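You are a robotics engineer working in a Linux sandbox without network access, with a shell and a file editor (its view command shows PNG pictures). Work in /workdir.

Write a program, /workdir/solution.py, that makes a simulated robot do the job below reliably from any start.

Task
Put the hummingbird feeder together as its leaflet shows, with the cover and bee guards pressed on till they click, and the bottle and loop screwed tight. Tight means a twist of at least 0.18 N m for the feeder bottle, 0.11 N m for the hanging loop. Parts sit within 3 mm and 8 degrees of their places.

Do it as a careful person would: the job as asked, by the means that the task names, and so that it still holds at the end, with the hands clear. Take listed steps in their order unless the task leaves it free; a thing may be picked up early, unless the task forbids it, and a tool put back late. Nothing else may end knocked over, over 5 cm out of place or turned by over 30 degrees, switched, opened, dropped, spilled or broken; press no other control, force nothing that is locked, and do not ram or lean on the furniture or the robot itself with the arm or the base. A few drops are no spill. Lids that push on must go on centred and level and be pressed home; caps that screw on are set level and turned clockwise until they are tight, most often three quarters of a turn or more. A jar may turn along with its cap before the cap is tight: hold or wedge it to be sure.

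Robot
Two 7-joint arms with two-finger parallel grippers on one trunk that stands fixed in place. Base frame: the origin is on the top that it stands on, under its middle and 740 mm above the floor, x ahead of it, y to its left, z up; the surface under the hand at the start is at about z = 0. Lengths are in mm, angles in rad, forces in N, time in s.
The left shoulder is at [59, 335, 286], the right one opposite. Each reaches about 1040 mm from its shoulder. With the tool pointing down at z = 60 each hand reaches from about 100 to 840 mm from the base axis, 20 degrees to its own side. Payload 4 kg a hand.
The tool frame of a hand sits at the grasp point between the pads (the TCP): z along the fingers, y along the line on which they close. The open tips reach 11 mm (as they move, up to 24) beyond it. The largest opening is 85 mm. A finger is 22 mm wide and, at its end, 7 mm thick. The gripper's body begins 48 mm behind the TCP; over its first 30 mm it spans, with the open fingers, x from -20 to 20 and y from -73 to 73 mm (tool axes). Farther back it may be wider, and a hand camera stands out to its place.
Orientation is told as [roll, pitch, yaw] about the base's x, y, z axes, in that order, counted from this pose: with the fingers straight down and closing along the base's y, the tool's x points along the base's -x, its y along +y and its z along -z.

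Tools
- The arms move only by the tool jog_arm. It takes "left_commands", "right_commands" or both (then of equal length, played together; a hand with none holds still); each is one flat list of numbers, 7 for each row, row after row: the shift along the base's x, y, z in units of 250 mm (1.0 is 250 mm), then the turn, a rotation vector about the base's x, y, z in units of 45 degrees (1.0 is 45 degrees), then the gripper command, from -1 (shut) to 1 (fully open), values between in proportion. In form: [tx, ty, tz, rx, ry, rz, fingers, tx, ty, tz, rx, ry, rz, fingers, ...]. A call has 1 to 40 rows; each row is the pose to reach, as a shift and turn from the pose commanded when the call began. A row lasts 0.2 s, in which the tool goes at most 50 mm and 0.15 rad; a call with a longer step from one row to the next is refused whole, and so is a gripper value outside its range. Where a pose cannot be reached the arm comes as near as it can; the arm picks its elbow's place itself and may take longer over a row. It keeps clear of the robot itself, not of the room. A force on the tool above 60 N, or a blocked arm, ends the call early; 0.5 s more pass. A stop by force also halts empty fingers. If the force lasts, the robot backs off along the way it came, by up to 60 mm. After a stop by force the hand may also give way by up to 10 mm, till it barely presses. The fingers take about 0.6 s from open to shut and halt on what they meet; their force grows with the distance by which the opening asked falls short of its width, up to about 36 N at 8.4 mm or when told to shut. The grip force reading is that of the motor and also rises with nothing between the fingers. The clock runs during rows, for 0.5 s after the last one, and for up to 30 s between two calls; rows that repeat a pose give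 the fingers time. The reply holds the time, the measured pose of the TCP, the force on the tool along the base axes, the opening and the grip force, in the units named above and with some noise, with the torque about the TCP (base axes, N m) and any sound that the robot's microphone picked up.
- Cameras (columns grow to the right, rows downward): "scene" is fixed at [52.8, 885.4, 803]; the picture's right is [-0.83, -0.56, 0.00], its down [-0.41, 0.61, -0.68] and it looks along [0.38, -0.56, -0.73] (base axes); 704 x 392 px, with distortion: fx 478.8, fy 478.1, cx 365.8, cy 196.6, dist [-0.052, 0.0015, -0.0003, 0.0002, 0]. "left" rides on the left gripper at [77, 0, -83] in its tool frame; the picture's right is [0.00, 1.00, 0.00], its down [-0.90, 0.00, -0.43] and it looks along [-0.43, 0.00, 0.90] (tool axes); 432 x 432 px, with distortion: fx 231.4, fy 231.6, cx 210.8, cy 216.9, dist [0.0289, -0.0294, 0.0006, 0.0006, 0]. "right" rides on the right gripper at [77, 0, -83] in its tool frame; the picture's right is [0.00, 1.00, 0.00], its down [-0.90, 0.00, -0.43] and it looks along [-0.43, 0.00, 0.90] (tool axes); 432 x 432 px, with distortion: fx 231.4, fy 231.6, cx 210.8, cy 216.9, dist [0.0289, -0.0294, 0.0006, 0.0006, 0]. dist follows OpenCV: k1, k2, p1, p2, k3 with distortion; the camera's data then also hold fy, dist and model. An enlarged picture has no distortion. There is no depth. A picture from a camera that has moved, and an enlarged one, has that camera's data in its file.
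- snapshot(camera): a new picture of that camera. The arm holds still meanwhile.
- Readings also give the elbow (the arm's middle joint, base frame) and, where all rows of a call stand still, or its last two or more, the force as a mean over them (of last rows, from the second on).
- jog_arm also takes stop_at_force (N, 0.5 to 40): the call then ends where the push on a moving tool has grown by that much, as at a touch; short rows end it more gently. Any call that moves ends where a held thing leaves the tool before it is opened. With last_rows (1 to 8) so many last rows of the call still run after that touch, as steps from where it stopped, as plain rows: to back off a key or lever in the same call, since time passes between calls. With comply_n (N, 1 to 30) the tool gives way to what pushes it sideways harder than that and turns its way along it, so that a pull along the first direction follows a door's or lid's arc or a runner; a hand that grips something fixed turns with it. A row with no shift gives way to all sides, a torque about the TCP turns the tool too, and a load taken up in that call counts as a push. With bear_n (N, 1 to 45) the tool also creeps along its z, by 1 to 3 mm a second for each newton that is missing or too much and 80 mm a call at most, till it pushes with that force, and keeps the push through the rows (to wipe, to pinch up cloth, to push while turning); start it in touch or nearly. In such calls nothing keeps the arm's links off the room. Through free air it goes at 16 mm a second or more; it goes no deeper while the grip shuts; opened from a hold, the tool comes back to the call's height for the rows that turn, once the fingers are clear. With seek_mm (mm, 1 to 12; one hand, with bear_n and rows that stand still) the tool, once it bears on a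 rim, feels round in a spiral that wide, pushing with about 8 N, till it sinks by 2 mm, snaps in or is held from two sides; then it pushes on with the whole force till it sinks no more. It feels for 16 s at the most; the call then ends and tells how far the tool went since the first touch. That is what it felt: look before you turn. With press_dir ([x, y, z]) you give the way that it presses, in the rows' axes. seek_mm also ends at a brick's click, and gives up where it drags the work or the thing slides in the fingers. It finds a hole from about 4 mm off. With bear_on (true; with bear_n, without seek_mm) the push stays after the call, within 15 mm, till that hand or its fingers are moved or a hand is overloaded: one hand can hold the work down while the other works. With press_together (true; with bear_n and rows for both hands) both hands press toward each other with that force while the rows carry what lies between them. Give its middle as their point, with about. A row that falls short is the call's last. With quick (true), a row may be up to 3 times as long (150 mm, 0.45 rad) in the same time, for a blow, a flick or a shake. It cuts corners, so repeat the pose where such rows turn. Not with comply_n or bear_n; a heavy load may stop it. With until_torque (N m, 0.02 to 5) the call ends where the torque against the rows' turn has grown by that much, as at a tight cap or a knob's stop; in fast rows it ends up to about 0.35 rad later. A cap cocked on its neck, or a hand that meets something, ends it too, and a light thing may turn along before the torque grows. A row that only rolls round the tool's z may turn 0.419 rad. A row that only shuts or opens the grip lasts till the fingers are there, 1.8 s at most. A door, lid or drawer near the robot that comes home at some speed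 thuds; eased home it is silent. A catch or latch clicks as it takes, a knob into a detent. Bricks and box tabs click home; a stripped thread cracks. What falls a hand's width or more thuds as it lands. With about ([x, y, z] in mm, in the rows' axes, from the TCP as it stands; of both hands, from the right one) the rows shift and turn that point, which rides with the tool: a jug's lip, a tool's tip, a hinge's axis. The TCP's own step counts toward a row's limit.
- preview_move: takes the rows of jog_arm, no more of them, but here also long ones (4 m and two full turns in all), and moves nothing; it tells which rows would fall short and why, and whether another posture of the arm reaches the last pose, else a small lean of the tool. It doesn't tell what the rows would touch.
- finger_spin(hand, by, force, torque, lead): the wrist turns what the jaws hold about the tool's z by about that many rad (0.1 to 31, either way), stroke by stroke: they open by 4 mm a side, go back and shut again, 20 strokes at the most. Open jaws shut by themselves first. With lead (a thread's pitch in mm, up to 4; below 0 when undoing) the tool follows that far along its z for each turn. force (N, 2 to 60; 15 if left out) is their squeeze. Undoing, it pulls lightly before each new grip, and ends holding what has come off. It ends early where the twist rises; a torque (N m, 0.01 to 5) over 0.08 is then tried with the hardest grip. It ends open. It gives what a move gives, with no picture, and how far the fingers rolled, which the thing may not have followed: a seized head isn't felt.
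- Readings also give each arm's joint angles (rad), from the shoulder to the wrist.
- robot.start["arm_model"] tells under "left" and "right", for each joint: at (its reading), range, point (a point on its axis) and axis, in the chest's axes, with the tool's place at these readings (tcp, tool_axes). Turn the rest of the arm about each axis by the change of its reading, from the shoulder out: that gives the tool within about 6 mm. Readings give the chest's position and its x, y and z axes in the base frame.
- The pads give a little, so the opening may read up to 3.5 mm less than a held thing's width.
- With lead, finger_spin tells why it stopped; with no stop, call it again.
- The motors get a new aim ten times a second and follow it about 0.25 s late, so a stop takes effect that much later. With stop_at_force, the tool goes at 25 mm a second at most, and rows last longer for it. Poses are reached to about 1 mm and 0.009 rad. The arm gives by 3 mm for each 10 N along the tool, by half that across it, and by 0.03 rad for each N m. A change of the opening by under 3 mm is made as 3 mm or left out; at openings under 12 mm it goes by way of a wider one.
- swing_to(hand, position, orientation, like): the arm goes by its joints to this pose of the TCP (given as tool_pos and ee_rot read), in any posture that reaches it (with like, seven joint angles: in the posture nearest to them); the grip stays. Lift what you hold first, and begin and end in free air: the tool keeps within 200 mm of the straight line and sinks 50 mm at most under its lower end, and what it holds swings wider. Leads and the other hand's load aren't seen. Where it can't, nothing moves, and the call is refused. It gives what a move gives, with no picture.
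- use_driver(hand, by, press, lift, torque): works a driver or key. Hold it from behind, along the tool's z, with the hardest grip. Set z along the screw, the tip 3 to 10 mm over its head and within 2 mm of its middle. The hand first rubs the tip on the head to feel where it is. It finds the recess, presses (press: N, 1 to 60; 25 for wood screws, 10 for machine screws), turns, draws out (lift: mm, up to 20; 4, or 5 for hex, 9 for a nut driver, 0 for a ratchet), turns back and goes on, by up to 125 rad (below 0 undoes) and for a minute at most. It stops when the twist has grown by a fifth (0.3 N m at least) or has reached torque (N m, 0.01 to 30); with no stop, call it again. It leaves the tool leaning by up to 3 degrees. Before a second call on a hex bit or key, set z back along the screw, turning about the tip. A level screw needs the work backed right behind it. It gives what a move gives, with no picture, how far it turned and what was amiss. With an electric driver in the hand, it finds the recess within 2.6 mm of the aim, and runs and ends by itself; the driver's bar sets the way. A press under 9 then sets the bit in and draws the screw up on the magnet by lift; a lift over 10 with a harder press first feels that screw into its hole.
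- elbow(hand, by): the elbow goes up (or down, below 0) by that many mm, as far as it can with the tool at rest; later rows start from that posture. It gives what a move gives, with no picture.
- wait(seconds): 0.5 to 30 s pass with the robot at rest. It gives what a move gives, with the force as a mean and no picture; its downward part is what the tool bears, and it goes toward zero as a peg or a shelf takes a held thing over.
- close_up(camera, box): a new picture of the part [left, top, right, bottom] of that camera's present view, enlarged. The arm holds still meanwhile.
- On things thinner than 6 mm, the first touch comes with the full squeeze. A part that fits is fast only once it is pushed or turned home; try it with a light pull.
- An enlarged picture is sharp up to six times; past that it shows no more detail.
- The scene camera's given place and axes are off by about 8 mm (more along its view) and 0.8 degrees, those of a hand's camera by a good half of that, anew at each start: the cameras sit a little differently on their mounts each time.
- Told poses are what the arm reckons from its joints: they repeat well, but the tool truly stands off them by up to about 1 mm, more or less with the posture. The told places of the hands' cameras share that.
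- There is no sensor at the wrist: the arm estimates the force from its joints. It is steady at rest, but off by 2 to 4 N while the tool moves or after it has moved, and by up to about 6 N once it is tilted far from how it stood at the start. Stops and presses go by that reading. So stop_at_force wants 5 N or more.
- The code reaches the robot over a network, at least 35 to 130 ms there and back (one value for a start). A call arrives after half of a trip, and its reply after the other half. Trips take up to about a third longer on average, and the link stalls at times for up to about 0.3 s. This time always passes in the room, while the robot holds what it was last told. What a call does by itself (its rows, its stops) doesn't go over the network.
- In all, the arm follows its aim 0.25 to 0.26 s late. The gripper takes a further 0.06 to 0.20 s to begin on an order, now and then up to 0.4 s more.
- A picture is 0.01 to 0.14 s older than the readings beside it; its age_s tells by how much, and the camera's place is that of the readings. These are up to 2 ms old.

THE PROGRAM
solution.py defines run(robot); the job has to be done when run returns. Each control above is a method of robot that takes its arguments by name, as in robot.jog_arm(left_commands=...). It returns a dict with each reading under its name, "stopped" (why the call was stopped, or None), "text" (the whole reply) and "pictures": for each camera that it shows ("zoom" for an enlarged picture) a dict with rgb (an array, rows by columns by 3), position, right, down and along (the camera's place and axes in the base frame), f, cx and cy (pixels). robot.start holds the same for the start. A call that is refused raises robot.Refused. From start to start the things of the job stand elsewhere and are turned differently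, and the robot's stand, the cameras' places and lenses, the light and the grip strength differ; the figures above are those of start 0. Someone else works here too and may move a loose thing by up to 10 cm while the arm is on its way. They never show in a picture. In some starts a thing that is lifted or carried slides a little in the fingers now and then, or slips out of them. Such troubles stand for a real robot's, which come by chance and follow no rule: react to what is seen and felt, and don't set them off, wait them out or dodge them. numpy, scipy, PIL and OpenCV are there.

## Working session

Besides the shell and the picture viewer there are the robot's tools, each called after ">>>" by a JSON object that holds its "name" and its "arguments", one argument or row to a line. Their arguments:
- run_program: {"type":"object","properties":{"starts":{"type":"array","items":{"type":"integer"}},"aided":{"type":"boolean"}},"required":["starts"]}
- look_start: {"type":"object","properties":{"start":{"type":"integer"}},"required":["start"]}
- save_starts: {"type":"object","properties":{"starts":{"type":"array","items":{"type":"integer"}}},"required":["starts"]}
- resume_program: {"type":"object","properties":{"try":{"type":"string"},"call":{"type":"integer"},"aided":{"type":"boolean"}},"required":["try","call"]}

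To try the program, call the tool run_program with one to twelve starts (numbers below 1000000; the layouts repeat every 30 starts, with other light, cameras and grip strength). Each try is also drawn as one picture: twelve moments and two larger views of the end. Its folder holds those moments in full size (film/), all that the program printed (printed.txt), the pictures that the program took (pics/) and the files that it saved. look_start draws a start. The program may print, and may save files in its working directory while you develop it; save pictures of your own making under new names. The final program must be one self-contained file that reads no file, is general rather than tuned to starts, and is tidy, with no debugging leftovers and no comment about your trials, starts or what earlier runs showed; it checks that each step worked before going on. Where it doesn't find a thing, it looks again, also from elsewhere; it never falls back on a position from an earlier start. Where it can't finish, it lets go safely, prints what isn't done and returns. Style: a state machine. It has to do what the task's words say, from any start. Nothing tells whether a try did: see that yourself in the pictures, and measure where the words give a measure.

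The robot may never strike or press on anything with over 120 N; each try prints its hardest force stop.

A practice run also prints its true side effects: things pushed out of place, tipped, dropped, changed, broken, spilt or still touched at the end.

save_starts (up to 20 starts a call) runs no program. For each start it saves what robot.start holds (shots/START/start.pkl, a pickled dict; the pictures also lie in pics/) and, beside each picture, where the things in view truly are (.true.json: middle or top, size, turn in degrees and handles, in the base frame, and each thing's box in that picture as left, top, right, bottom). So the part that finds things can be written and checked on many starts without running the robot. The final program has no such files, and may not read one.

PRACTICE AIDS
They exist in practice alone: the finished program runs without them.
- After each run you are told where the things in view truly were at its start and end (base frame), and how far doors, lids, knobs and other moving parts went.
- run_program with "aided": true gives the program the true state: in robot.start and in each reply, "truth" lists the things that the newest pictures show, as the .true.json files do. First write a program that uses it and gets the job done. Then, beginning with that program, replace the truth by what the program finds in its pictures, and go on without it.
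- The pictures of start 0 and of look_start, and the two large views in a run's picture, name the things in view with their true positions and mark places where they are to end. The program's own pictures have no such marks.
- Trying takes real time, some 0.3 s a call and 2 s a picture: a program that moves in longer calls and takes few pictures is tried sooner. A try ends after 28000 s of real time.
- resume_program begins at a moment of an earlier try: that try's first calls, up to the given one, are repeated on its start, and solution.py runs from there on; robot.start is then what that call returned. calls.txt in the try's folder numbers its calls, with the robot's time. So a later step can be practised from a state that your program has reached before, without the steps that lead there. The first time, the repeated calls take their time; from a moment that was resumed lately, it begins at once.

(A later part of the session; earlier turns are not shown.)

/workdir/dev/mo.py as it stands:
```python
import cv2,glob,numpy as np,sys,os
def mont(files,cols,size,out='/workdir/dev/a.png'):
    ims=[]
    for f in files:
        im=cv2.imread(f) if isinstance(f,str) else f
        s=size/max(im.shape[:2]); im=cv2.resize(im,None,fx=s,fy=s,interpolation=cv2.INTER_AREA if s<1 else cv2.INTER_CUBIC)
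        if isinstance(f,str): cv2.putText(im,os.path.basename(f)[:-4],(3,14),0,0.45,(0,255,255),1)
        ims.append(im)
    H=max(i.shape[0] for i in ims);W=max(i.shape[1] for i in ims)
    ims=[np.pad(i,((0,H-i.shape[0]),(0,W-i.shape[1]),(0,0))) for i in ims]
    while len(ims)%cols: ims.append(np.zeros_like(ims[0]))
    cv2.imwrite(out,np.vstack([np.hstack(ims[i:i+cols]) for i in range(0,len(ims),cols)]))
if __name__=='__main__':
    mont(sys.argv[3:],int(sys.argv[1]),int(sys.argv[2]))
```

>>> {"name": "resume_program", "arguments": {
  "try": "021_start0",
  "call": 301,
  "aided": true
}}

```text
start 0: the program ran to its end; ended at 486 s after 47 calls; force stops 0; side effects: feeder loop is still touched; picture: runs/022_start0/film.png
truly, at the start (base frame, mm): feeder basin middle [289.0, 342.0, 12.0], turned -92.0 degrees; perch ring middle [263.0, 168.0, 12.0], turned -84.0 degrees; feeder flower middle [351.0, 486.0, 5.0], turned -149.0 degrees; feeder flower middle [408.0, 285.0, 5.0], turned -116.0 degrees; feeder flower middle [521.0, 35.0, 5.0], turned 140.0 degrees; feeder flower middle [542.0, 130.0, 5.0], turned 59.0 degrees; ant moat middle [479.0, 519.0, 11.0], turned -110.0 degrees; feeder cover middle [196.0, 485.0, 17.0], turned -93.0 degrees; bee guard middle [406.0, 542.0, 7.0], turned 133.0 degrees; bee guard middle [406.0, 386.0, 7.0], turned -103.0 degrees; bee guard middle [496.0, 330.0, 7.0], turned 160.0 degrees; bee guard middle [382.0, 170.0, 7.0], turned -14.0 degrees; feeder bottle middle [407.0, 631.0, 28.0], turned 27.0 degrees; hanging loop middle [461.0, 219.0, 10.0], turned 10.0 degrees; feeder leaflet middle [634.0, 460.0, 133.0], turned -90.0 degrees; sealing ring middle [385.0, -20.0, 5.0], turned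 -90.0 degrees
truly, at the end (base frame, mm): feeder basin middle [417.0, 75.0, 12.0], turned -116.0 degrees; perch ring middle [416.0, 75.0, 26.0], turned -118.0 degrees; feeder flower middle [379.0, 93.0, 33.0], turned -174.0 degrees; feeder flower middle [399.0, 38.0, 33.0], turned -51.0 degrees; feeder flower middle [434.0, 111.0, 33.0], turned -157.0 degrees; feeder flower middle [454.0, 57.0, 33.0], turned 35.0 degrees; ant moat middle [417.0, 74.0, 160.0], turned 135.0 degrees; feeder cover middle [417.0, 75.0, 34.0], turned -116.0 degrees; bee guard middle [380.0, 93.0, 42.0], turned 103.0 degrees; bee guard middle [435.0, 111.0, 42.0], turned -39.0 degrees; bee guard middle [453.0, 56.0, 42.0], turned 133.0 degrees; bee guard middle [398.0, 38.0, 42.0], turned 66.0 degrees; feeder bottle middle [417.0, 75.0, 110.0], turned -25.0 degrees; hanging loop middle [418.0, 74.0, 203.0], turned -70.0 degrees; medium fountain tier middle [410.0, -120.0, 14.0], turned -90.0 degrees; sealing ring middle [385.0, -20.0, 5.0], turned -90.0 degrees
[417.0, 75.0, 34.0], -116.0, 0, [17.0, 50.0])
  T ('perch ring', [416.0, 75.0, 26.0], -118.0, 0, [14.0, 38.0])
  V ant moat [478.47 519.19   0.  ] axis [0. 0. 1.] yaw -0.0 sup 0.92 len 196 [0.04 0.04 0.  ]
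grip p [478.5, 518.6, 26.7] F [-0.3, 0.3, -0.4] M [0.15, 0.0, 0.22] gap 53.6 35.3 []
H [409.43914474  76.95071109 195.17766755]
  V ant moat [409.87  76.75 196.02] axis [0.015 0.005 1.   ] yaw -114.6 sup 0.85 len 124 [0.1  0.07 0.13]
  T ('ant moat', [410.0, 76.0, 207.0], 135.0, 0, [195.0, 218.0])
  V bottle [416.36  74.62  38.  ] axis [0. 0. 1.] yaw -0.0 sup 0.41 len 64 [0.16 0.1  0.  ]
  T ('feeder bottle', [417.0, 75.0, 111.0], -25.0, 0, [38.0, 183.0])
low p [417.3, 74.5, 175.6] F [0.7, 0.3, 1.9] M [0.0, 0.13, 0.11] gap 53.6 35.8 ['stopped in row 25 (left hand): the force']
foot 148.73450291206638
  T ('ant moat', [417.0, 74.0, 160.0], 135.0, 0, [149.0, 171.0])
corners [[459.49892253 228.32079745  17.66999707]
 [462.12000215 212.98685009   2.11364789]] 0.33356596521669524
  V hanging loop [457.93 240.13  10.  ] axis [ 0.169 -0.986  0.   ] yaw -80.2 sup 1.00 len 180 [0.03 0.03 0.  ]
down p [463.7, 203.8, 27.1] F [1.2, -0.5, 1.8] M [0.15, 0.31, 0.32] gap 44.0 0.0 []
grip p [463.8, 203.7, 27.3] F [1.2, -0.4, 2.0] M [0.16, 0.32, 0.31] gap 28.0 36.1 []
  T ('hanging loop', [462.0, 219.0, 70.0], 10.0, 90, [60.0, 80.0])
[ 3.16114006e+02  4.39394031e-02  3.69231933e+01 -5.01812777e+00
 -7.85398163e-01]
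  T ('hanging loop', [380.0, 360.0, 41.0], 165.0, 0, [20.0, 63.0])
set p [375.9, 344.1, 37.3] F [1.0, 1.2, 2.4] M [-0.13, 0.37, 0.25] gap 28.0 36.1 ['stopped in row 9 (left hand): the force ']
  T ('hanging loop', [380.0, 361.0, 21.0], 165.0, 0, [0.0, 43.0])
  V hanging loop [379.86 361.08   0.  ] axis [-0. -0.  1.] yaw 74.4 sup 0.89 len 89 [0.05 0.04 0.  ]
grip p [380.5, 360.0, 28.2] F [-0.9, -0.1, 0.4] M [0.06, -0.14, 0.15] gap 20.0 35.8 []
H [416.0314447   75.33950097 192.20501305]
  V hanging loop [416.26  74.77 192.11] axis [-0.004  0.005  1.   ] yaw -160.8 sup 0.94 len 58 [0.16 0.32 0.44]
  T ('hanging loop', [416.0, 74.0, 214.0], -70.0, 0, [192.0, 235.0])
  V ant moat [417.28  75.08 149.  ] axis [0. 0. 1.] yaw -0.0 sup 0.76 len 89 [0.06 0.09 0.  ]
  V bottle [415.67  75.5   38.  ] axis [0. 0. 1.] yaw -0.0 sup 0.39 len 20 [0.32 0.61 0.  ]
low p [417.6, 74.6, 209.8] F [-0.4, 0.3, -0.1] M [0.16, 0.01, 0.24] gap 20.0 35.9 ['stopped in row 10 (left hand): the force']
foot 181.74306702978038
  T ('hanging loop', [418.0, 74.0, 203.0], -70.0, 0, [182.0, 225.0])
```

```bash
cd /workdir && cat src/c_view.py src/d_parts.py
```

```text
# --------------------------------------------------------------------------- pictures

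class View:
    """A picture without distortion and the place of its camera."""

    def __init__(self, picture, mount_error, gap=FULL_OPENING):
        self.gap = gap
        self.rgb = np.ascontiguousarray(picture["rgb"])
        self.f, self.centre = picture["f"], np.array([picture["cx"], picture["cy"]]) - 0.5
        if "dist" in picture:
            lens = [[self.f, 0, self.centre[0]], [0, picture["fy"], self.centre[1]], [0, 0, 1]]
            ideal = [[self.f, 0, self.centre[0]], [0, self.f, self.centre[1]], [0, 0, 1]]
            maps = cv2.initUndistortRectifyMap(np.array(lens), np.array(picture["dist"], float), None,
                                               np.array(ideal), self.rgb.shape[1::-1], cv2.CV_32FC1)
            self.rgb = cv2.remap(self.rgb, *maps, cv2.INTER_CUBIC, borderMode=cv2.BORDER_REPLICATE)
        axes = np.c_[picture["right"], picture["down"], picture["along"]]
        self.told = Frame(np.array(picture["position"], float), axes)
        self.tool = self.told @ CAMERA_MOUNT.inverse()
        self.camera = self.told @ mount_error

    def project(self, points):
        local = (np.asarray(points, float) - self.camera.p) @ self.camera.R
        return self.centre + self.f * local[..., :2] / np.maximum(local[..., 2:], 1e-3)

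    def on_level(self, pixels, z):
        """The points at height z that these pixels show."""
        flat = (np.asarray(pixels, float) - self.centre) / self.f
        rays = np.concatenate([flat, np.ones_like(flat[..., :1])], -1) @ self.camera.R.T
        return self.camera.p + rays * (np.asarray(z)[..., None] - self.camera.p[2]) / rays[..., 2:]

    def scale(self, point):
        """Pixels per mm at a point."""
        return self.f / ((point - self.camera.p) @ self.camera.R[:, 2])

    def behind(self, centres, radii):
        """A mask of the pixels that balls in the base frame hide."""
        rows, cols = np.mgrid[1:self.rgb.shape[0]:3, 1:self.rgb.shape[1]:3]
        rays = np.dstack([cols - self.centre[0], rows - self.centre[1], np.full(rows.shape, self.f)])
        rays /= np.linalg.norm(rays, axis=2, keepdims=True)
        local = (centres - self.camera.p) @ self.camera.R
        limit = (local ** 2).sum(1) - radii ** 2
        hidden = (rays @ local[limit > 0].T > np.sqrt(limit[limit > 0])).any(2)
        return cv2.resize(hidden.astype(np.uint8), self.rgb.shape[1::-1], interpolation=cv2.INTER_NEAREST) > 0

    def behind_hand(self, margin):
        balls = hand_balls(self.gap)
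        balls = balls[(balls[:, 0] < 50) & (balls[:, 2] > -120)]
        return self.behind(self.tool.apply(balls[:, :3]), balls[:, 3] + margin)

    def level_map(self, z):
        """The homography from x and y on a level to pixels."""
        lens = np.array([[self.f, 0, self.centre[0]], [0, self.f, self.centre[1]], [0, 0, 1]])
        return lens @ self.camera.R.T @ np.c_[[1, 0, 0], [0, 1, 0], z * UP - self.camera.p]


def ramp(value, low, high):
    return np.clip((value - low) / (high - low), 0, 1)


def sample(image, pixels):
    """Values of an image between its pixels; NaN outside."""
    pixels = np.asarray(pixels, np.float32)
    grid = pixels.reshape(-1, pixels.shape[-2], 2)
    values = cv2.remap(image, grid, None, cv2.INTER_LINEAR, borderMode=cv2.BORDER_CONSTANT,
                       borderValue=(math.nan,) * 4)
    return values.reshape(pixels.shape[:-1] + image.shape[2:])


def table_colour(views):
    """The colour cast of the grey table, as gains that make it neutral."""
    pixels = np.vstack([view.rgb[:240:4, ::4].reshape(-1, 3) for view in views]).astype(float) + 1
    tint = pixels / pixels.mean(1, keepdims=True)
    grey = tint[(np.ptp(tint, axis=1) < 0.36) & (pixels.mean(1) > 50) & (pixels.max(1) < 245)]
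    centre = np.median(grey, 0)
    for spread in (0.10, 0.07, 0.05):
        centre = np.median(grey[np.abs(grey - centre).max(1) < spread], 0)
    return (1 / centre).astype(np.float32)


def tint_maps(rgb, palest=1.0):
    """For each colour of the kit, how much each pixel is of it (0 to 1)."""
    hue, saturation, _ = cv2.split(cv2.cvtColor(rgb, cv2.COLOR_RGB2HSV))

    def tint(middle, width, least):
        least = min(least, palest)
        return ramp(np.abs(wrap(hue - middle, 360)), width + 8, width) * ramp(saturation, least, least + 0.15)

    return {"red": tint(0, 12, 0.2), "yellow": tint(47, 8, 0.4), "green": tint(130, 25, 0.16),
            "blue": tint(218, 16, 0.35), "grey": ramp(saturation, 0.34, 0.22)}


def colour_maps(view, gains, per_mm):
    """The tints, and what is white or black against its surroundings."""
    rgb = cv2.GaussianBlur(view.rgb.astype(np.float32) * gains, (0, 0), 0.6) + 4
    small = cv2.resize(np.clip(rgb.mean(2), 0, 255).astype(np.uint8), None, fx=0.25 / per_mm, fy=0.25 / per_mm,
                       interpolation=cv2.INTER_AREA)
    around = cv2.resize(cv2.medianBlur(small, 17), rgb.shape[1::-1]).astype(np.float32) + 1
    maps = tint_maps(rgb)
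    return {**maps, "white": maps["grey"] * ramp(rgb.mean(2) / around, 1.06, 1.3),
            "black": ramp(rgb.max(2) / around, 0.72, 0.5)}


# --------------------------------------------------------------------------- the parts

PORT_CIRCLE = 41.0


def lathe(*profile, at=(0, 0, 0), count=48):
    """The corners of a turned piece, from pairs of radius and height."""
    return np.vstack([circle(radius, z, count) for radius, z in profile]) + at


def spun(cue, points, count, first=0.0):
    return [(cue, points @ turn_z(first + k * TAU / count).T) for k in range(count)]


def hoop(cue, radius, thickness, count):
    section = circle(thickness, 0, 10)[:, [0, 2, 1]] + [radius, 0, 0]
    return spun(cue, np.vstack([section, section @ turn_z(TAU / count).T]), count)


def bar(inner, outer, low, high):
    return np.array([(x, y, z) for x in (inner, outer) for y in (-1.9, 1.9) for z in (low, high)])


# Each shape is a list of convex pieces with the cue that shows their edges (None: it only hides what is behind).
SHAPES = {
    "basin": [("red", lathe((45, 0), (54.5, 12), (55, 24), count=72))],
    "cover": [("red", lathe((58.9, 0), (59, 10.8), count=72)), ("red", lathe((20, 11), (20, 32))),
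              ("hole", lathe((16, 33)))]
    + [piece for post in spun("red", lathe((3.7, 17), (3.7, 23), at=(PORT_CIRCLE, 0, 0), count=16), 4)
       for piece in (post, ("hole", lathe((1.4, 24), at=[*post[1].mean(0)[:2], 0], count=16)))],
    "perch ring": [(cue, points + [0, 0, 2.6]) for cue, points in hoop("green", 71.9, 2.4, 32)]
    + spun("green", bar(22, 64, 16, 20), 4, PI / 4) + spun(None, bar(62, 74, 4, 19), 4, PI / 4)
    + [("green", lathe((24.2, 14), (24.2, 24)))],
    "flower": spun(None, lathe((8.3, 0), (8.3, 9), at=(6.8, 0, 0)), 5)
    + spun("white", lathe((8.3, 10), at=(6.8, 0, 0)), 5) + [("hole", lathe((4.55, 7)))],
    "bee guard": [("yellow", lathe((7.4, 0), (7.4, 11), (5.4, 14))), ("hole", lathe((2, 14)))],
    "bottle": [("red", lathe((24.2, 0), (24.2, 16.8))), (None, lathe((22, 17), (28.5, 30), (28.5, 96), (22, 106))),
               ("red", lathe((22, 106.2), (22, 110), (21, 111))), (None, lathe((4, 111), (4, 145)))],
    "ant moat": [("blue", lathe((23.8, 0), (26.9, 21.3), (26, 22.2))), ("hole", lathe((4.5, 22)))],
    "hanging loop": [("black", lathe((9.9, 0), (9.9, 16.4)))]
    + [(cue, points[:, [2, 0, 1]] + [0, 0, 27.9]) for cue, points in hoop("black", 11, 2.9, 16)],
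}


@dataclass(frozen=True)
class Kind:
    """A sort of part. Its own frame has z along its axis and the origin in the middle of its foot."""
    name: str
    count: int
    radius: float
    height: float
    bulk: tuple            # discs (radius, from z, to z) that cover it
    width: float           # where the fingers take it, with their tips at grip_z
    grip_z: float
    opening: float
    period: float = 0.0    # the turn after which it looks the same; 0 for a round part
    lying_z: float = 0.0   # the height of its axis when it lies on its side


BASIN = Kind("basin", 1, 55, 24, ((55, 0, 24),), 3, 12, 24)
COVER = Kind("cover", 1, 59, 33, ((59, 0, 13), (20, 13, 33)), 40, 17, 54, PI / 2)
PERCH = Kind("perch ring", 1, 74.5, 24, ((74.5, 0, 24),), 48, 16, 62, PI / 2)
FLOWER = Kind("flower", 4, 15, 10, ((15, 0, 10),), 28, 4, 44, TAU / 5)
GUARD = Kind("bee guard", 4, 7.5, 14, ((7.5, 0, 14),), 15, 5, 31, lying_z=7.5)
BOTTLE = Kind("bottle", 1, 28, 145, ((28, 0, 117), (4, 117, 145)), 56, 86, 76, lying_z=28)
MOAT = Kind("ant moat", 1, 27, 22, ((27, 0, 22),), 53, 7, 70)
LOOP = Kind("hanging loop", 1, 15, 43, ((10, 0, 17), (14, 17, 43)), 5, 20, 24, PI, lying_z=10)
KINDS = (BASIN, COVER, PERCH, FLOWER, GUARD, BOTTLE, MOAT, LOOP)


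def lying(kind, middle, bearing):
    """The frame of a part on its side, its top toward the bearing."""
    axis = heading(bearing)
    foot = np.array([middle[0], middle[1], kind.lying_z]) - axis * kind.height / 2
    return Frame(foot, np.c_[-UP, heading(bearing + PI / 2), axis])


@dataclass(eq=False)
class Part:
    kind: Kind
    frame: Frame
    mounted: bool = False

    @property
    def middle(self):
        return self.frame.apply([0, 0, self.kind.height / 2])

    @property
    def stands(self):
        return self.frame.R[2, 2] > 0.7

    @property
    def bearing(self):
        """Where the top of a lying part points."""
        return math.atan2(self.frame.R[1, 2], self.frame.R[0, 2])

    def balls(self):
        """Balls (x, y, z, radius) in its own frame that cover it."""
        balls = []
        for radius, low, high in self.kind.bulk:
            size = min(radius, (high - low) / 2)
            for z in np.linspace(low + size, high - size, math.ceil((high - low) / size) - 1):
                ring = circle(radius - size, z, 1 if radius == size else math.ceil(4 * (radius - size) / size) + 4)
                balls += [(*c, size) for c in ring]
        return np.array(balls)

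    def columns(self):
        """Upright columns (x, y, radius, top) that cover it where it is."""
        if self.stands:
            return np.array([(*self.frame.p[:2], r, self.frame.p[2] + top) for r, _, top in self.kind.bulk])
        balls = self.balls()
        centres = self.frame.apply(balls[:, :3])
        return np.c_[centres[:, :2], balls[:, 3], centres[:, 2] + balls[:, 3]]


def clearance(poses, balls, columns):
    """For each pose, the least distance between balls that ride on the tool and upright columns."""
    places = np.array([pose.apply(balls[:, :3]) for pose in poses])
    least = np.full(len(poses), 60.0)
    for k, centres in enumerate(places):
        low, high = centres[:, :2].min(0) - 105, centres[:, :2].max(0) + 105
        near = columns[np.all((columns[:, :2] + columns[:, 2:3] > low)
                              & (columns[:, :2] - columns[:, 2:3] < high), 1)]
        if len(near):
            aside = np.hypot(centres[:, :1] - near[:, 0], centres[:, 1:2] - near[:, 1]) - near[:, 2]
            above = centres[:, 2:] - near[:, 3]
            apart = np.hypot(np.maximum(aside, 0), np.maximum(above, 0)) - balls[:, 3:]
            least[k] = min(least[k], apart.min())
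    return least


def grip_pose(point, tips_z, width, yaw, lean):
    """The tool pose whose axis runs through the point, with the lowest corner of the tips at tips_z."""
    pose = tool_pose(point, yaw, lean)
    height = tips_z + 9 * abs(math.sin(lean)) + tip_reach(width) * math.cos(lean)
    return pose.back((height - point[2]) / math.cos(lean))
```

```bash
cd /workdir && cat src/e_overview.py src/f_fit.py
```

```text
# --------------------------------------------------------------------------- finding things from above

CELL = 2.0


def stencil(kind):
    """Level, colour and zones (weight, test of x and y) by which a kind shows from above."""
    def ring(low, high, x0=0.0):
        return lambda x, y: (np.hypot(x - x0, y) >= low) & (np.hypot(x - x0, y) <= high)

    def box(low, high, half):
        return lambda x, y: (x >= low) & (x <= high) & (np.abs(y) <= half)

    return {
        BASIN: (22, "red", [(1, ring(40, 52)), (-1, ring(63, 69))]),
        COVER: (11, "red", [(1, ring(44, 56)), (-1, ring(66, 72))]),
        PERCH: (4, "green", [(1.5, ring(70, 74)), (-0.75, ring(58, 64)), (-0.75, ring(80, 86))]),
        FLOWER: (8, "white", [(1, ring(6.5, 12)), (-0.2, ring(0, 2.5)), (-1, ring(19, 25))]),
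        GUARD: (8, "yellow", [(1, ring(0, 5.5)), (-2, ring(14, 20))]),
        MOAT: (16, "blue", [(1, ring(0, 23)), (-1, ring(36, 42))]),
        BOTTLE: (28, "red", [(0.5, box(-69, -56, 21)), (0.5, box(41, 44, 17)), (-1, box(-36, 22, 22)),
                             (-0.2, box(56, 66, 20))]),
        LOOP: (10, "black", [(0.6, box(-20, -6, 8)), (0.6, ring(9, 13, 7.5)), (-1, ring(27, 32))]),
    }[kind]


class Overview:
    """Wide pictures laid onto the table top, where stencils find the parts."""

    def __init__(self, views, gains, low, high, room):
        self.low, self.size = np.array(low, float), np.ceil(np.subtract(high, low) / CELL).astype(int)
        self.views = []
        for view in views:
            maps = colour_maps(view, gains, view.f / view.camera.p[2])
            maps["value"] = view.rgb.max(2).astype(np.float32)
            hidden = view.behind_hand(3)
            for x, y, radius, top in room:
                ends = np.array([[x, y, 0], [x, y, top]])
                if (ends[1] - view.camera.p) @ view.camera.R[:, 2] > 20:
                    a, b = np.clip(view.project(ends), -3000, 3000).astype(int)
                    cv2.line(hidden.view(np.uint8), a, b, 1, max(1, round(2 * radius * view.f / norm(ends[1] - view.camera.p))))
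            self.views.append((view, maps, (~hidden).astype(np.float32)))

    def layer(self, colour, z):
        """The mean of a colour map over the views, and which cells any of them shows."""
        total = weight = 0
        to_mm = np.array([[CELL, 0, self.low[0]], [0, CELL, self.low[1]], [0, 0, 1]])
        x, y = np.meshgrid(*(self.low[k] + CELL * np.arange(self.size[k], dtype=np.float32) for k in (0, 1)))
        for view, maps, shown in self.views:
            value, seen = (cv2.warpPerspective(image, view.level_map(z) @ to_mm, self.size,
                                               flags=cv2.INTER_LINEAR | cv2.WARP_INVERSE_MAP)
                           for image in (maps[colour], shown))
            slant = np.hypot(x - view.camera.p[0], y - view.camera.p[1]) / (view.camera.p[2] - z)
            seen = seen * (slant < 1.25) / (0.3 + slant ** 2) ** 2
            total, weight = total + value * seen, weight + seen
        return (total / (weight + 1e-6)).astype(np.float32), (weight > 0.05).astype(np.float32)

    def mean_round(self, layer, point, low, high):
        values, seen = layer
        spots = np.vstack([circle(r, 0, 16)[:, :2] for r in np.linspace(low, high, 3)]) + point[:2]
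        cells = (spots - self.low) / CELL
        shown = np.nan_to_num(sample(seen, cells))
        return np.nansum(sample(values, cells) * shown) / (shown.sum() + 1e-6)

    def shows(self, part):
        return self.mean_round((self.layer("grey", 10)[1], np.ones(self.size[::-1], np.float32)),
                               part.middle, 0, part.kind.radius) > 0.9

    def find(self, kind, least=0.45):
        """Likely parts of a kind as (score, part), the best first."""
        z, colour, zones = stencil(kind)
        values, seen = self.layer(colour, z)
        x, y = np.meshgrid(*[np.arange(-44, 45) * CELL] * 2)
        bearings = np.arange(30) * TAU / 30 if kind in (BOTTLE, LOOP) else [0.0]
        scores = np.zeros((len(bearings), *values.shape), np.float32)
        for score, bearing in zip(scores, bearings):
            c, s = math.cos(bearing), math.sin(bearing)
            for weight, zone in zones:
                kernel = zone(c * x + s * y, c * y - s * x).astype(np.float32)
                edge = min(np.nonzero(kernel + kernel.T + kernel[::-1] + kernel.T[::-1])[0])
                kernel = kernel[edge:89 - edge, edge:89 - edge] / kernel.sum()
                share = cv2.filter2D(seen, -1, kernel, borderType=cv2.BORDER_CONSTANT)
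                score += weight * cv2.filter2D(values * seen, -1, kernel, borderType=cv2.BORDER_CONSTANT) \
                    / np.maximum(share, 0.6)
        best, found = scores.max(0), []
        grey, value = self.layer("grey", 0), self.layer("value", 24)
        while best.max() > least and len(found) < 12:
            row, col = np.unravel_index(best.argmax(), best.shape)
            middle, score = self.low + CELL * np.array([col, row]), float(best[row, col])
            cv2.circle(best, (int(col), int(row)), round((kind.radius + 8) / CELL), 0, -1)
            if kind in (BOTTLE, LOOP):
                frame = lying(kind, middle, bearings[scores[:, row, col].argmax()])
            else:
                frame = upright([*middle, 0])
            reach = max(kind.radius, kind.height / 2)
            score *= ramp(self.mean_round(grey, middle, reach + 10, reach + 22), 0.2, 0.6)
            if kind in (BASIN, COVER):
                hole = ramp(self.mean_round(value, middle, 0, 9) / (self.mean_round(value, middle, 22, 40) + 1), 0.9, 0.7)
                score *= hole if kind is COVER else 1 - hole
            found.append((float(score), Part(kind, frame)))
        return sorted((hit for hit in found if hit[0] > least), key=lambda hit: -hit[0])


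def stereo_points(view, others):
    """Points on edges that the view and its neighbours agree about, by a sweep of levels."""
    def grey(v):
        return cv2.GaussianBlur(v.rgb.astype(np.float32) @ np.float32([0.2, 0.4, 0.4]), (0, 0), 0.7)

    def mean(image):
        return cv2.blur(image, (7, 7))

    own, size = grey(view), view.rgb.shape[1::-1]
    own_mean = mean(own)
    spread = np.sqrt(np.maximum(mean(own * own) - own_mean ** 2, 0))
    hand = view.behind_hand(6)
    images = [grey(other) for other in others]
    for image in images:
        image[hand] = 0
    levels = view.camera.p[2] - 1 / np.linspace(1 / 1300, 1 / 140, 170)
    match = np.empty((len(levels), *own.shape), np.float32)
    for k, z in enumerate(levels):
        both = []
        for other, image in zip(others, images):
            seen = cv2.warpPerspective(image, other.level_map(z) @ np.linalg.inv(view.level_map(z)), size,
                                       flags=cv2.INTER_LINEAR | cv2.WARP_INVERSE_MAP)
            seen_mean = mean(seen)
            both.append(2 * (mean(own * seen) - own_mean * seen_mean)
                        / (spread ** 2 + mean(seen * seen) - seen_mean ** 2 + 2))
        match[k] = np.min(both, 0)
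    edge = np.abs(own - own_mean) > 2.5
    rows, cols = np.nonzero((match.max(0) > 0.72) & (spread > 4) & edge & ~hand)
    curves = match[:, rows, cols]
    peak = curves.argmax(0)
    rival = np.where(np.abs(np.arange(len(levels))[:, None] - peak) > 4, curves, 0).max(0)
    sure = rival < curves.max(0) - 0.15
    return view.on_level(np.c_[cols, rows][sure], levels[peak[sure]])


def room_columns(clouds, parts):
    """Upright columns (x, y, radius, top) for whatever stands on the table and is no part."""
    cell, low, shape = 8.0, np.array([-150.0, -650.0, 0.0]), (130, 190, 44)
    own = np.vstack([part.columns() for part in parts])
    votes, hits = np.zeros(shape, np.int8), np.zeros(shape, bool)
    for points in clouds:
        apart = np.hypot(points[:, :1] - own[:, 0], points[:, 1:2] - own[:, 1]) - own[:, 2]
        points = points[~((apart < 13) & (points[:, 2:] < own[:, 3] + 25)).any(1) & (points[:, 2] > 7)]
        index = np.floor((points - low) / cell).astype(int)
        counts = np.zeros(shape, np.float32)
        np.add.at(counts, tuple(index[np.all((index >= 0) & (index < shape), 1)].T), 1)
        hits |= counts > 0
        votes += ndimage.uniform_filter(counts, 3) * 27 > 2.5
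    tops = (hits & (votes >= 2)) * (np.arange(shape[2]) + 1) * cell
    tops = ndimage.grey_closing(tops.max(2), size=(5, 5))
    i, j = np.nonzero(tops)
    return np.c_[low[0] + (i + 0.5) * cell, low[1] + (j + 0.5) * cell, np.full(len(i), cell / 2), tops[i, j]]


# --------------------------------------------------------------------------- fitting outlines to a picture

CUES = ("red", "yellow", "green", "blue", "white", "black", "hole")


@dataclass
class Outline:
    """Points on the edges that a shape should show, their outward directions and the cue inside each."""
    points: np.ndarray
    normals: np.ndarray
    cues: np.ndarray

    def __len__(self):
        return len(self.cues)


@dataclass
class Fit:
    frame: Frame
    support: float      # the share of the outline that the picture bears out
    length: float       # how much of the outline that is, in mm
    doubt: np.ndarray   # standard errors of the shift and the turn


class Photo:
    """A view made ready for fitting."""

    def __init__(self, view, gains):
        self.view = view
        self.rgb = cv2.GaussianBlur(view.rgb.astype(np.float32) * gains, (0, 0), 0.8) + 4
        maps = tint_maps(self.rgb, 0.16)
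        maps["white"] = np.log(self.rgb.min(2)) / 0.25
        maps["black"] = maps["hole"] = -np.log(self.rgb.max(2)) / 0.45
        self.cues = np.array([maps[name] for name in CUES], np.float32)
        self.hand = self.mask([view.tool.apply(points) for points in hand_pieces(view.gap)])

    def hull(self, points):
        pixels = np.clip(self.view.project(points), -4000, 4000)
        return pixels, cv2.convexHull(pixels.astype(np.float32), returnPoints=False, clockwise=False)[:, 0]

    def mask(self, clouds):
        mask = np.zeros(self.rgb.shape[:2], np.uint8)
        for pixels, order in map(self.hull, clouds):
            cv2.fillConvexPoly(mask, np.round(pixels[order]).astype(np.int32), 1)
        return mask > 0

    def outline(self, shape, frame, hidden, spacing=3.5):
        """The visible edges of a shape, a list of convex pieces (cue, points) that is painted from far to near."""
        eye = frame.inverse().apply(self.view.camera.p)[2]
        depths = []
        for cue, points in shape:
            depths.append(depths[-1] if cue == "hole" else abs(points[:, 2].mean() - eye))
        shape = [shape[k] for k in np.argsort(np.negative(depths), kind="stable")]
        painted, found = np.full(hidden.shape, -1, np.int16), []
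        for number, (cue, points) in enumerate(shape):
            pixels, order = self.hull(frame.apply(points))
            cv2.fillConvexPoly(painted, np.round(pixels[order] * 8).astype(np.int32), number, shift=3)
            if cue in CUES:
                order = np.r_[order, order[0]]
                sides = np.diff(pixels[order], axis=0)
                run = np.r_[0, np.cumsum(np.linalg.norm(sides, axis=1) + 1e-6)]
                at = np.interp(np.arange(spacing / 2, run[-1], spacing), run, np.arange(len(run)))
                k = np.minimum(at.astype(int), len(sides) - 1)
                share = (at - k)[:, None]
                found.append(np.c_[points[order[k]] * (1 - share) + points[order[k + 1]] * share,
                                   sides[k, ::-1] * [1, -1] / np.diff(run)[k, None], np.full(len(k), number)])
        found = np.vstack(found)
        points, normals, numbers = found[:, :3], found[:, 3:5], found[:, 5].astype(int)
        pixels = self.view.project(frame.apply(points))
        keep = np.all((pixels > 5) & (pixels < np.subtract(hidden.shape[::-1], 6)), 1)
        points, normals, numbers, pixels = points[keep], normals[keep], numbers[keep], pixels[keep]
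        inside, outside = (tuple(np.round(pixels + d * normals).astype(int).T[::-1]) for d in (-1.5, 3))
        cues = np.array([CUES.index(cue) if cue in CUES else -1 for cue, _ in shape] + [-2])
        keep = ((painted[inside] <= numbers) & (painted[outside] < numbers) & (cues[painted[outside]] != cues[numbers])
                & ~hidden[inside] & ~hidden[outside])
        return Outline(points[keep], normals[keep], cues[numbers[keep]])

    def cue_at(self, cues, pixels):
        cols, rows = (np.clip(np.round(pixels[..., k]).astype(int), 0, self.cues.shape[2 - k] - 1) for k in (0, 1))
        return self.cues[cues[:, None], rows, cols]

    def edges(self, outline, pixels, reach):
        """How far out from each pixel its edge lies, and whether there is one."""
        steps = np.arange(-reach - 4, reach + 5)
        spots = pixels[:, None] + outline.normals[:, None] * steps[:, None]
        profile = self.cue_at(outline.cues, spots)
        drop = profile[:, 2:-6] + profile[:, 1:-7] - profile[:, 6:-2] - profile[:, 7:-1]
        best = (np.minimum(drop / 2, 1.5) * (1 - 0.3 * (steps[4:-4] / reach) ** 2)).argmax(1)
        colours = np.nan_to_num(np.sqrt(sample(self.rgb, spots)))
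        slope = np.linalg.norm(colours[:, 2:] - colours[:, :-2], axis=2)
        row = np.arange(len(best))
        peak = best + 1 + slope[row[:, None], best[:, None] + np.arange(1, 6)].argmax(1)
        a, b, c = (slope[row, peak + k] for k in (-1, 0, 1))
        fine = np.clip((a - c) / (2 * np.minimum(a - 2 * b + c, -1e-6)), -0.5, 0.5)
        return steps[peak + 1] + fine, drop[row, best] > 0.7

    def search(self, shape, frames, reach, hidden):
        """The frame, and its level shift within reach, whose outline matches best."""
        best = (-math.inf, frames[0])
        for frame in frames:
            outline = self.outline(shape, frame, hidden, 5)
            if len(outline) < 8:
                continue
            points = frame.apply(outline.points)
            middle = points.mean(0)
            scale = self.view.scale(middle)
            step = max(2.0, 0.8 * scale, reach * scale / 14)
            grid = np.arange(-round(reach * scale / step), round(reach * scale / step) + 1) * step / scale
            shifts = np.array([(x, y, 0) for x in grid for y in grid if math.hypot(x, y) <= reach * 1.05])
            pixels = self.view.project(points[:, None] + shifts)
            band = outline.normals[:, None] * max(2.5, 0.8 * step)
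            drop = self.cue_at(outline.cues, pixels - band) - self.cue_at(outline.cues, pixels + band)
            scores = np.clip(drop, -0.5, 1).mean(0)
            best = max(best, (scores.max(), frame.moved(shifts[scores.argmax()])), key=lambda hit: hit[0])
        return best[1]

    def fit(self, shape, frame, slack, hidden, reach=2.5, axes=np.eye(3), pivot=0.0):
        """Moves the frame till the outline lies on the edges.

        Slack holds the likely errors of the frame along and about the axes, at the height pivot of the shape.
        """
        slack, start, change = np.array(slack, float), frame, np.zeros(6)
        centre = start.apply([0, 0, pivot])
        scale = self.view.scale(centre)

        def placed(x):
            turn = rotation(axes @ (x[3:] * slack[3:]))
            return Frame(centre + axes @ (x[:3] * slack[:3]) + turn @ (start.p - centre), turn @ start.R)

        for span in (reach, reach * 0.7, reach * 0.45, 0.7, 0.5):
            outline, span = self.outline(shape, frame, hidden), max(2, round(span * scale))
            if len(outline) < 8:
                return Fit(start, 0.0, 0.0, slack)
            pixels = self.view.project(frame.apply(outline.points))
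            offset, there = self.edges(outline, pixels, span)
            moves = [self.view.project(placed(change + 0.01 * unit).apply(outline.points)) for unit in np.eye(6)]
            slopes = ((np.array(moves) - pixels) * outline.normals).sum(2).T / 0.01
            step, noise = np.zeros(6), max(0.7, 0.15 * scale)
            for width in np.geomspace(span, max(noise, span / 5), 5):
                weights = there / (1 + ((offset - slopes @ step) / width) ** 2) ** 2 / (4 * noise ** 2)
                stiffness = slopes.T @ (weights[:, None] * slopes) + np.eye(6)
                step = np.linalg.solve(stiffness, slopes.T @ (weights * offset) - change)
            change += step
            frame = placed(change)
        agree = there & (np.abs(offset - slopes @ step) < max(1.3, 0.45 * scale))
        return Fit(frame, agree.mean(), agree.sum() * 3.5 / scale, slack * np.sqrt(np.diag(np.linalg.inv(stiffness))))


def mount_error(photos, shape, frame):
    """How the camera truly sits on the hand, from photos of one upright thing; and the miss that is left."""
    x = np.r_[np.zeros(6), frame.p[:2]]
    for reach in (12, 3, 0):
        error, sights = Frame(x[:3], rotation(x[3:6])), []
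        for photo in photos:
            photo.view.camera, guess = photo.view.told @ error, upright([*x[6:], 0])
            if reach:
                guess = photo.search(shape, [guess], reach, photo.hand)
            fit = photo.fit(shape, guess, (3, 3, 0, 0, 0, 0), photo.hand, 1.5)
            if fit.support > 0.4:
                local = photo.view.camera.inverse().apply(fit.frame.apply([0, 0, 10]))
                sights.append((photo.view.told, local[:2] / local[2]))

        def misses(x):
            error = Frame(x[:3], rotation(x[3:6]))
            seen = [(told @ error).inverse().apply([*x[6:], 10]) for told, _ in sights]
            return np.r_[np.ravel([p[:2] - p[2] * ray for p, (_, ray) in zip(seen, sights)]), x[:3] / 25, x[3:6] * 20]

        result = optimize.least_squares(misses, x, loss="soft_l1", f_scale=0.4, x_scale=[1, 1, 1, .005, .005, .005, 1, 1])
        x = result.x
    if len(sights) < 0.8 * len(photos):
        return None, math.inf
    return Frame(x[:3], rotation(x[3:6])), float(np.sqrt(np.mean(result.fun[:-6] ** 2)))
```

```bash
cd /workdir && ls runs/022_start0 runs/022_start0/pics && tail -5 runs/022_start0/calls.txt | cut -c1-300
```

```text
runs/022_start0:
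calls.txt
film
film.png
pics
pics.pkl
printed.txt
solution.py

runs/022_start0/pics:
351_scene.json
351_scene.png
357_zoom.json
357_zoom.png
360_zoom.json
360_zoom.png
367_zoom.json
367_zoom.png
372_zoom.json
372_zoom.png
374_zoom.json
374_zoom.png
380_zoom.json
380_zoom.png
383_zoom.json
383_zoom.png
388_zoom.json
388_zoom.png
390_zoom.json
390_zoom.png
397_zoom.json
397_zoom.png
400_scene.json
400_scene.png
401_zoom.json
401_zoom.png
344 482.4 s close_up
345 483.2 s jog_arm
346 485.9 s jog_arm
347 485.9 s snapshot
348 486.0 s close_up
```

View /workdir/runs/022_start0/film.png

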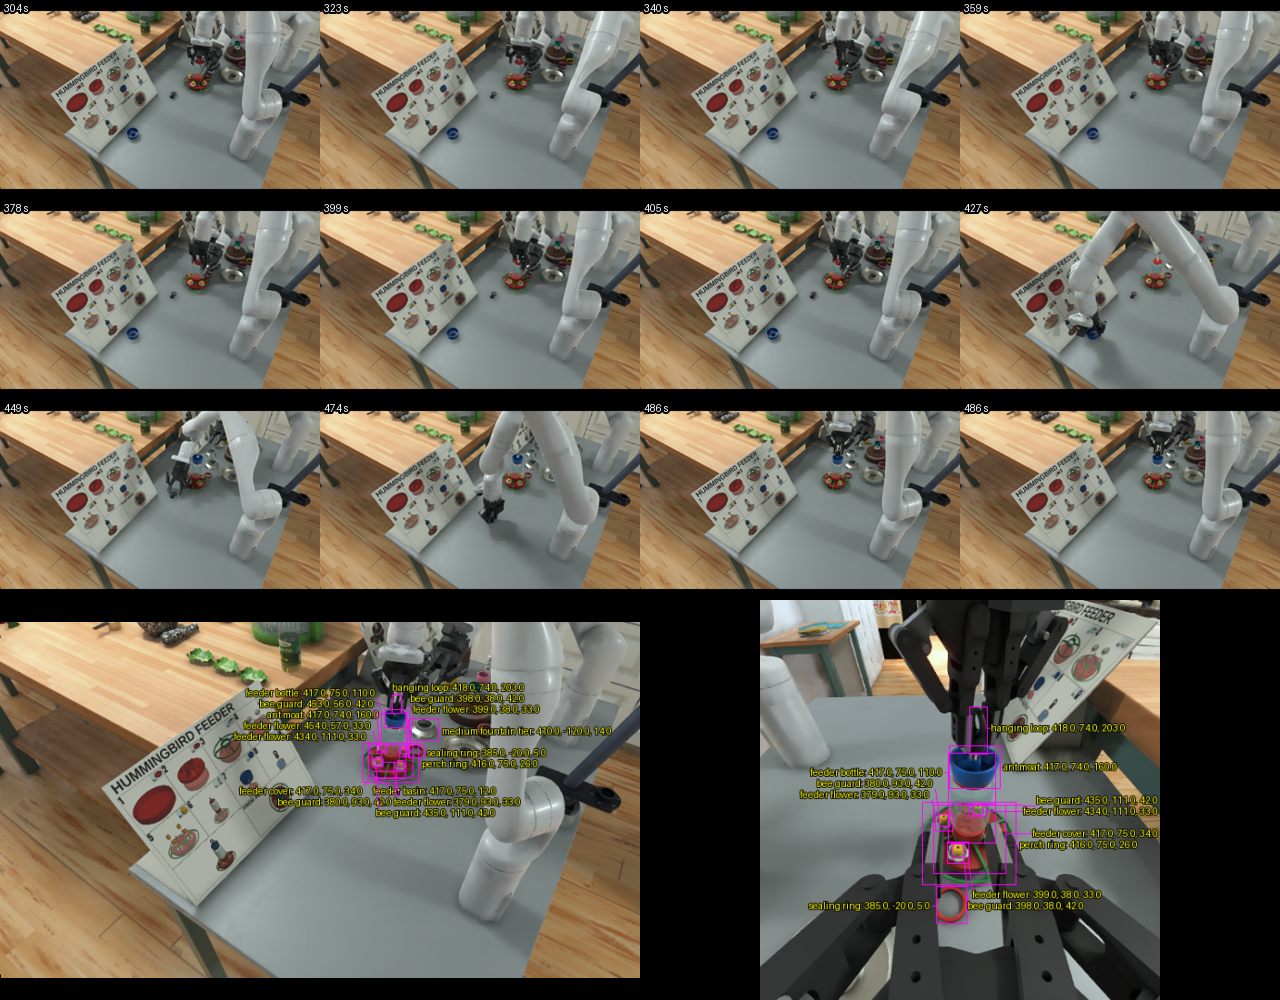

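```bash
cd /workdir && python3 dev/mo.py 4 400 runs/022_start0/pics/*zoom.png; cat dev/x8.py dev/x9.py
```

```text
def run(robot):
    x=X(robot); L=x.L; S=np.array([402,80,0.]); L.asked=0; tot=0
    def stroke(n,step,N,rest=1,**o):
        nonlocal tot
        a=L.aim; L.follow([Frame(a.p,turn_z(-step*k)@a.R) for k in list(range(1,n+1))+[n]*rest],bear_n=N,**o); L.aim=L.pose; tot+=(a.yaw-L.pose.yaw+.1)%TAU-.1
        x.scene(S+UP*80,110); b=x.find('feeder bottle',S); c=x.find('feeder cover',S); n=x.find('feeder basin',S); p=x.find('perch ring',S)
        print('%.2f'%tot,L.read('tool_pos'),L.read('force'),L.read('moment'),heard(L),b['yaw'],b['foot_top_z'][0],b['tilt'],c['yaw'],c['centre'],n and n['yaw'],p['yaw'])
    def regrip(back,foot):
        L.shift([0,0,0.3*L.read('force')[2]]); x.show('unloaded'); L.fingers(74); x.show('open')
        x.photo(np.r_[L.pose.p[:2],foot+70],75,'regrip'); F=x.loc('bottle',upright([*L.pose.p[:2],foot]),(3,3,0,0,0,0),4); x.tell('feeder bottle',S)
        a=Frame(F.p+UP*108-x.bias,L.aim.R); n=round(back/0.4); L.go(a); a=L.aim; L.follow([Frame(a.p,turn_z(0.4*k)@a.R) for k in list(range(1,n+1))+[n]]); L.fingers(0); x.show('regrip')
    stroke(20,0.3,15); regrip(6,42.4); stroke(15,0.3,25)
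    for i in range(4): stroke(3,0.1,25,2)
    regrip(4,38.8)
    for i in range(12): stroke(2,0.1,30,3)
    x.save()
def run(robot):
    x=X(robot); L=x.L; R=x.R; S=np.array([402,79,0.]); L.asked=0; R.asked=0; d=math.radians; tot=0
    def T():
        x.scene(S+UP*80,130); b=x.find('feeder bottle',S); c=x.find('feeder cover',S); n=x.find('feeder basin',S); p=x.find('perch ring',S); g=x.find('bee guard',[400,38])
        return ('T',b['foot_top_z'][0],b['tilt'],'cov',c['yaw'],c['centre'][:2],'rel',wrap(b['yaw']-c['yaw'],360),g['tilt'])
    def stroke(n,step,N,rest=1,**o):
        nonlocal tot
        a=L.aim; y=L.pose.yaw; path=[Frame(a.p,turn_z(-step*k)@a.R) for k in list(range(1,n+1))+[n]*rest]
        L.follow(path,**(dict(bear_n=N) if N else {}),**o); 
        if not L.reply['stopped']: L.aim=path[-1]
        tot+=(y-L.pose.yaw+.1)%TAU-.1
        m=[L.read('moment')[2]]+[robot.wait(seconds=0.5)['left_moment'][2] for i in range(3 if not N else 0)]
        print('%.3f'%tot,L.read('tool_pos'),L.read('force'),'M %.2f'%np.mean(m),L.reply['right_force'],heard(L),*T())
    def regrip(back,foot):
        L.aim=L.pose; L.shift([0,0,0.3*L.read('force')[2]]); L.fingers(74)
        x.photo(np.r_[L.pose.p[:2],foot+70],75,'regrip'); F=x.loc('bottle',upright([*L.pose.p[:2],foot]),(3,3,0,0,0,0),4)
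        a=Frame(F.p+UP*108-x.bias,L.aim.R); n=round(back/0.4); L.go(a); a=L.aim; L.follow([Frame(a.p,turn_z(0.4*k)@a.R) for k in list(range(1,n+1))+[n]]); L.fingers(0); x.show('regrip')
    stroke(20,0.3,8); regrip(6,42.4); stroke(15,0.3,8); regrip(3,39.5); stroke(6,0.3,8); 
    stroke(38,0.03,0,2,until_torque=0.25)
    for i in range(12): stroke(1,0.03,0,2)
    robot.snapshot(camera='right'); robot.snapshot(camera='scene'); x.save()
```

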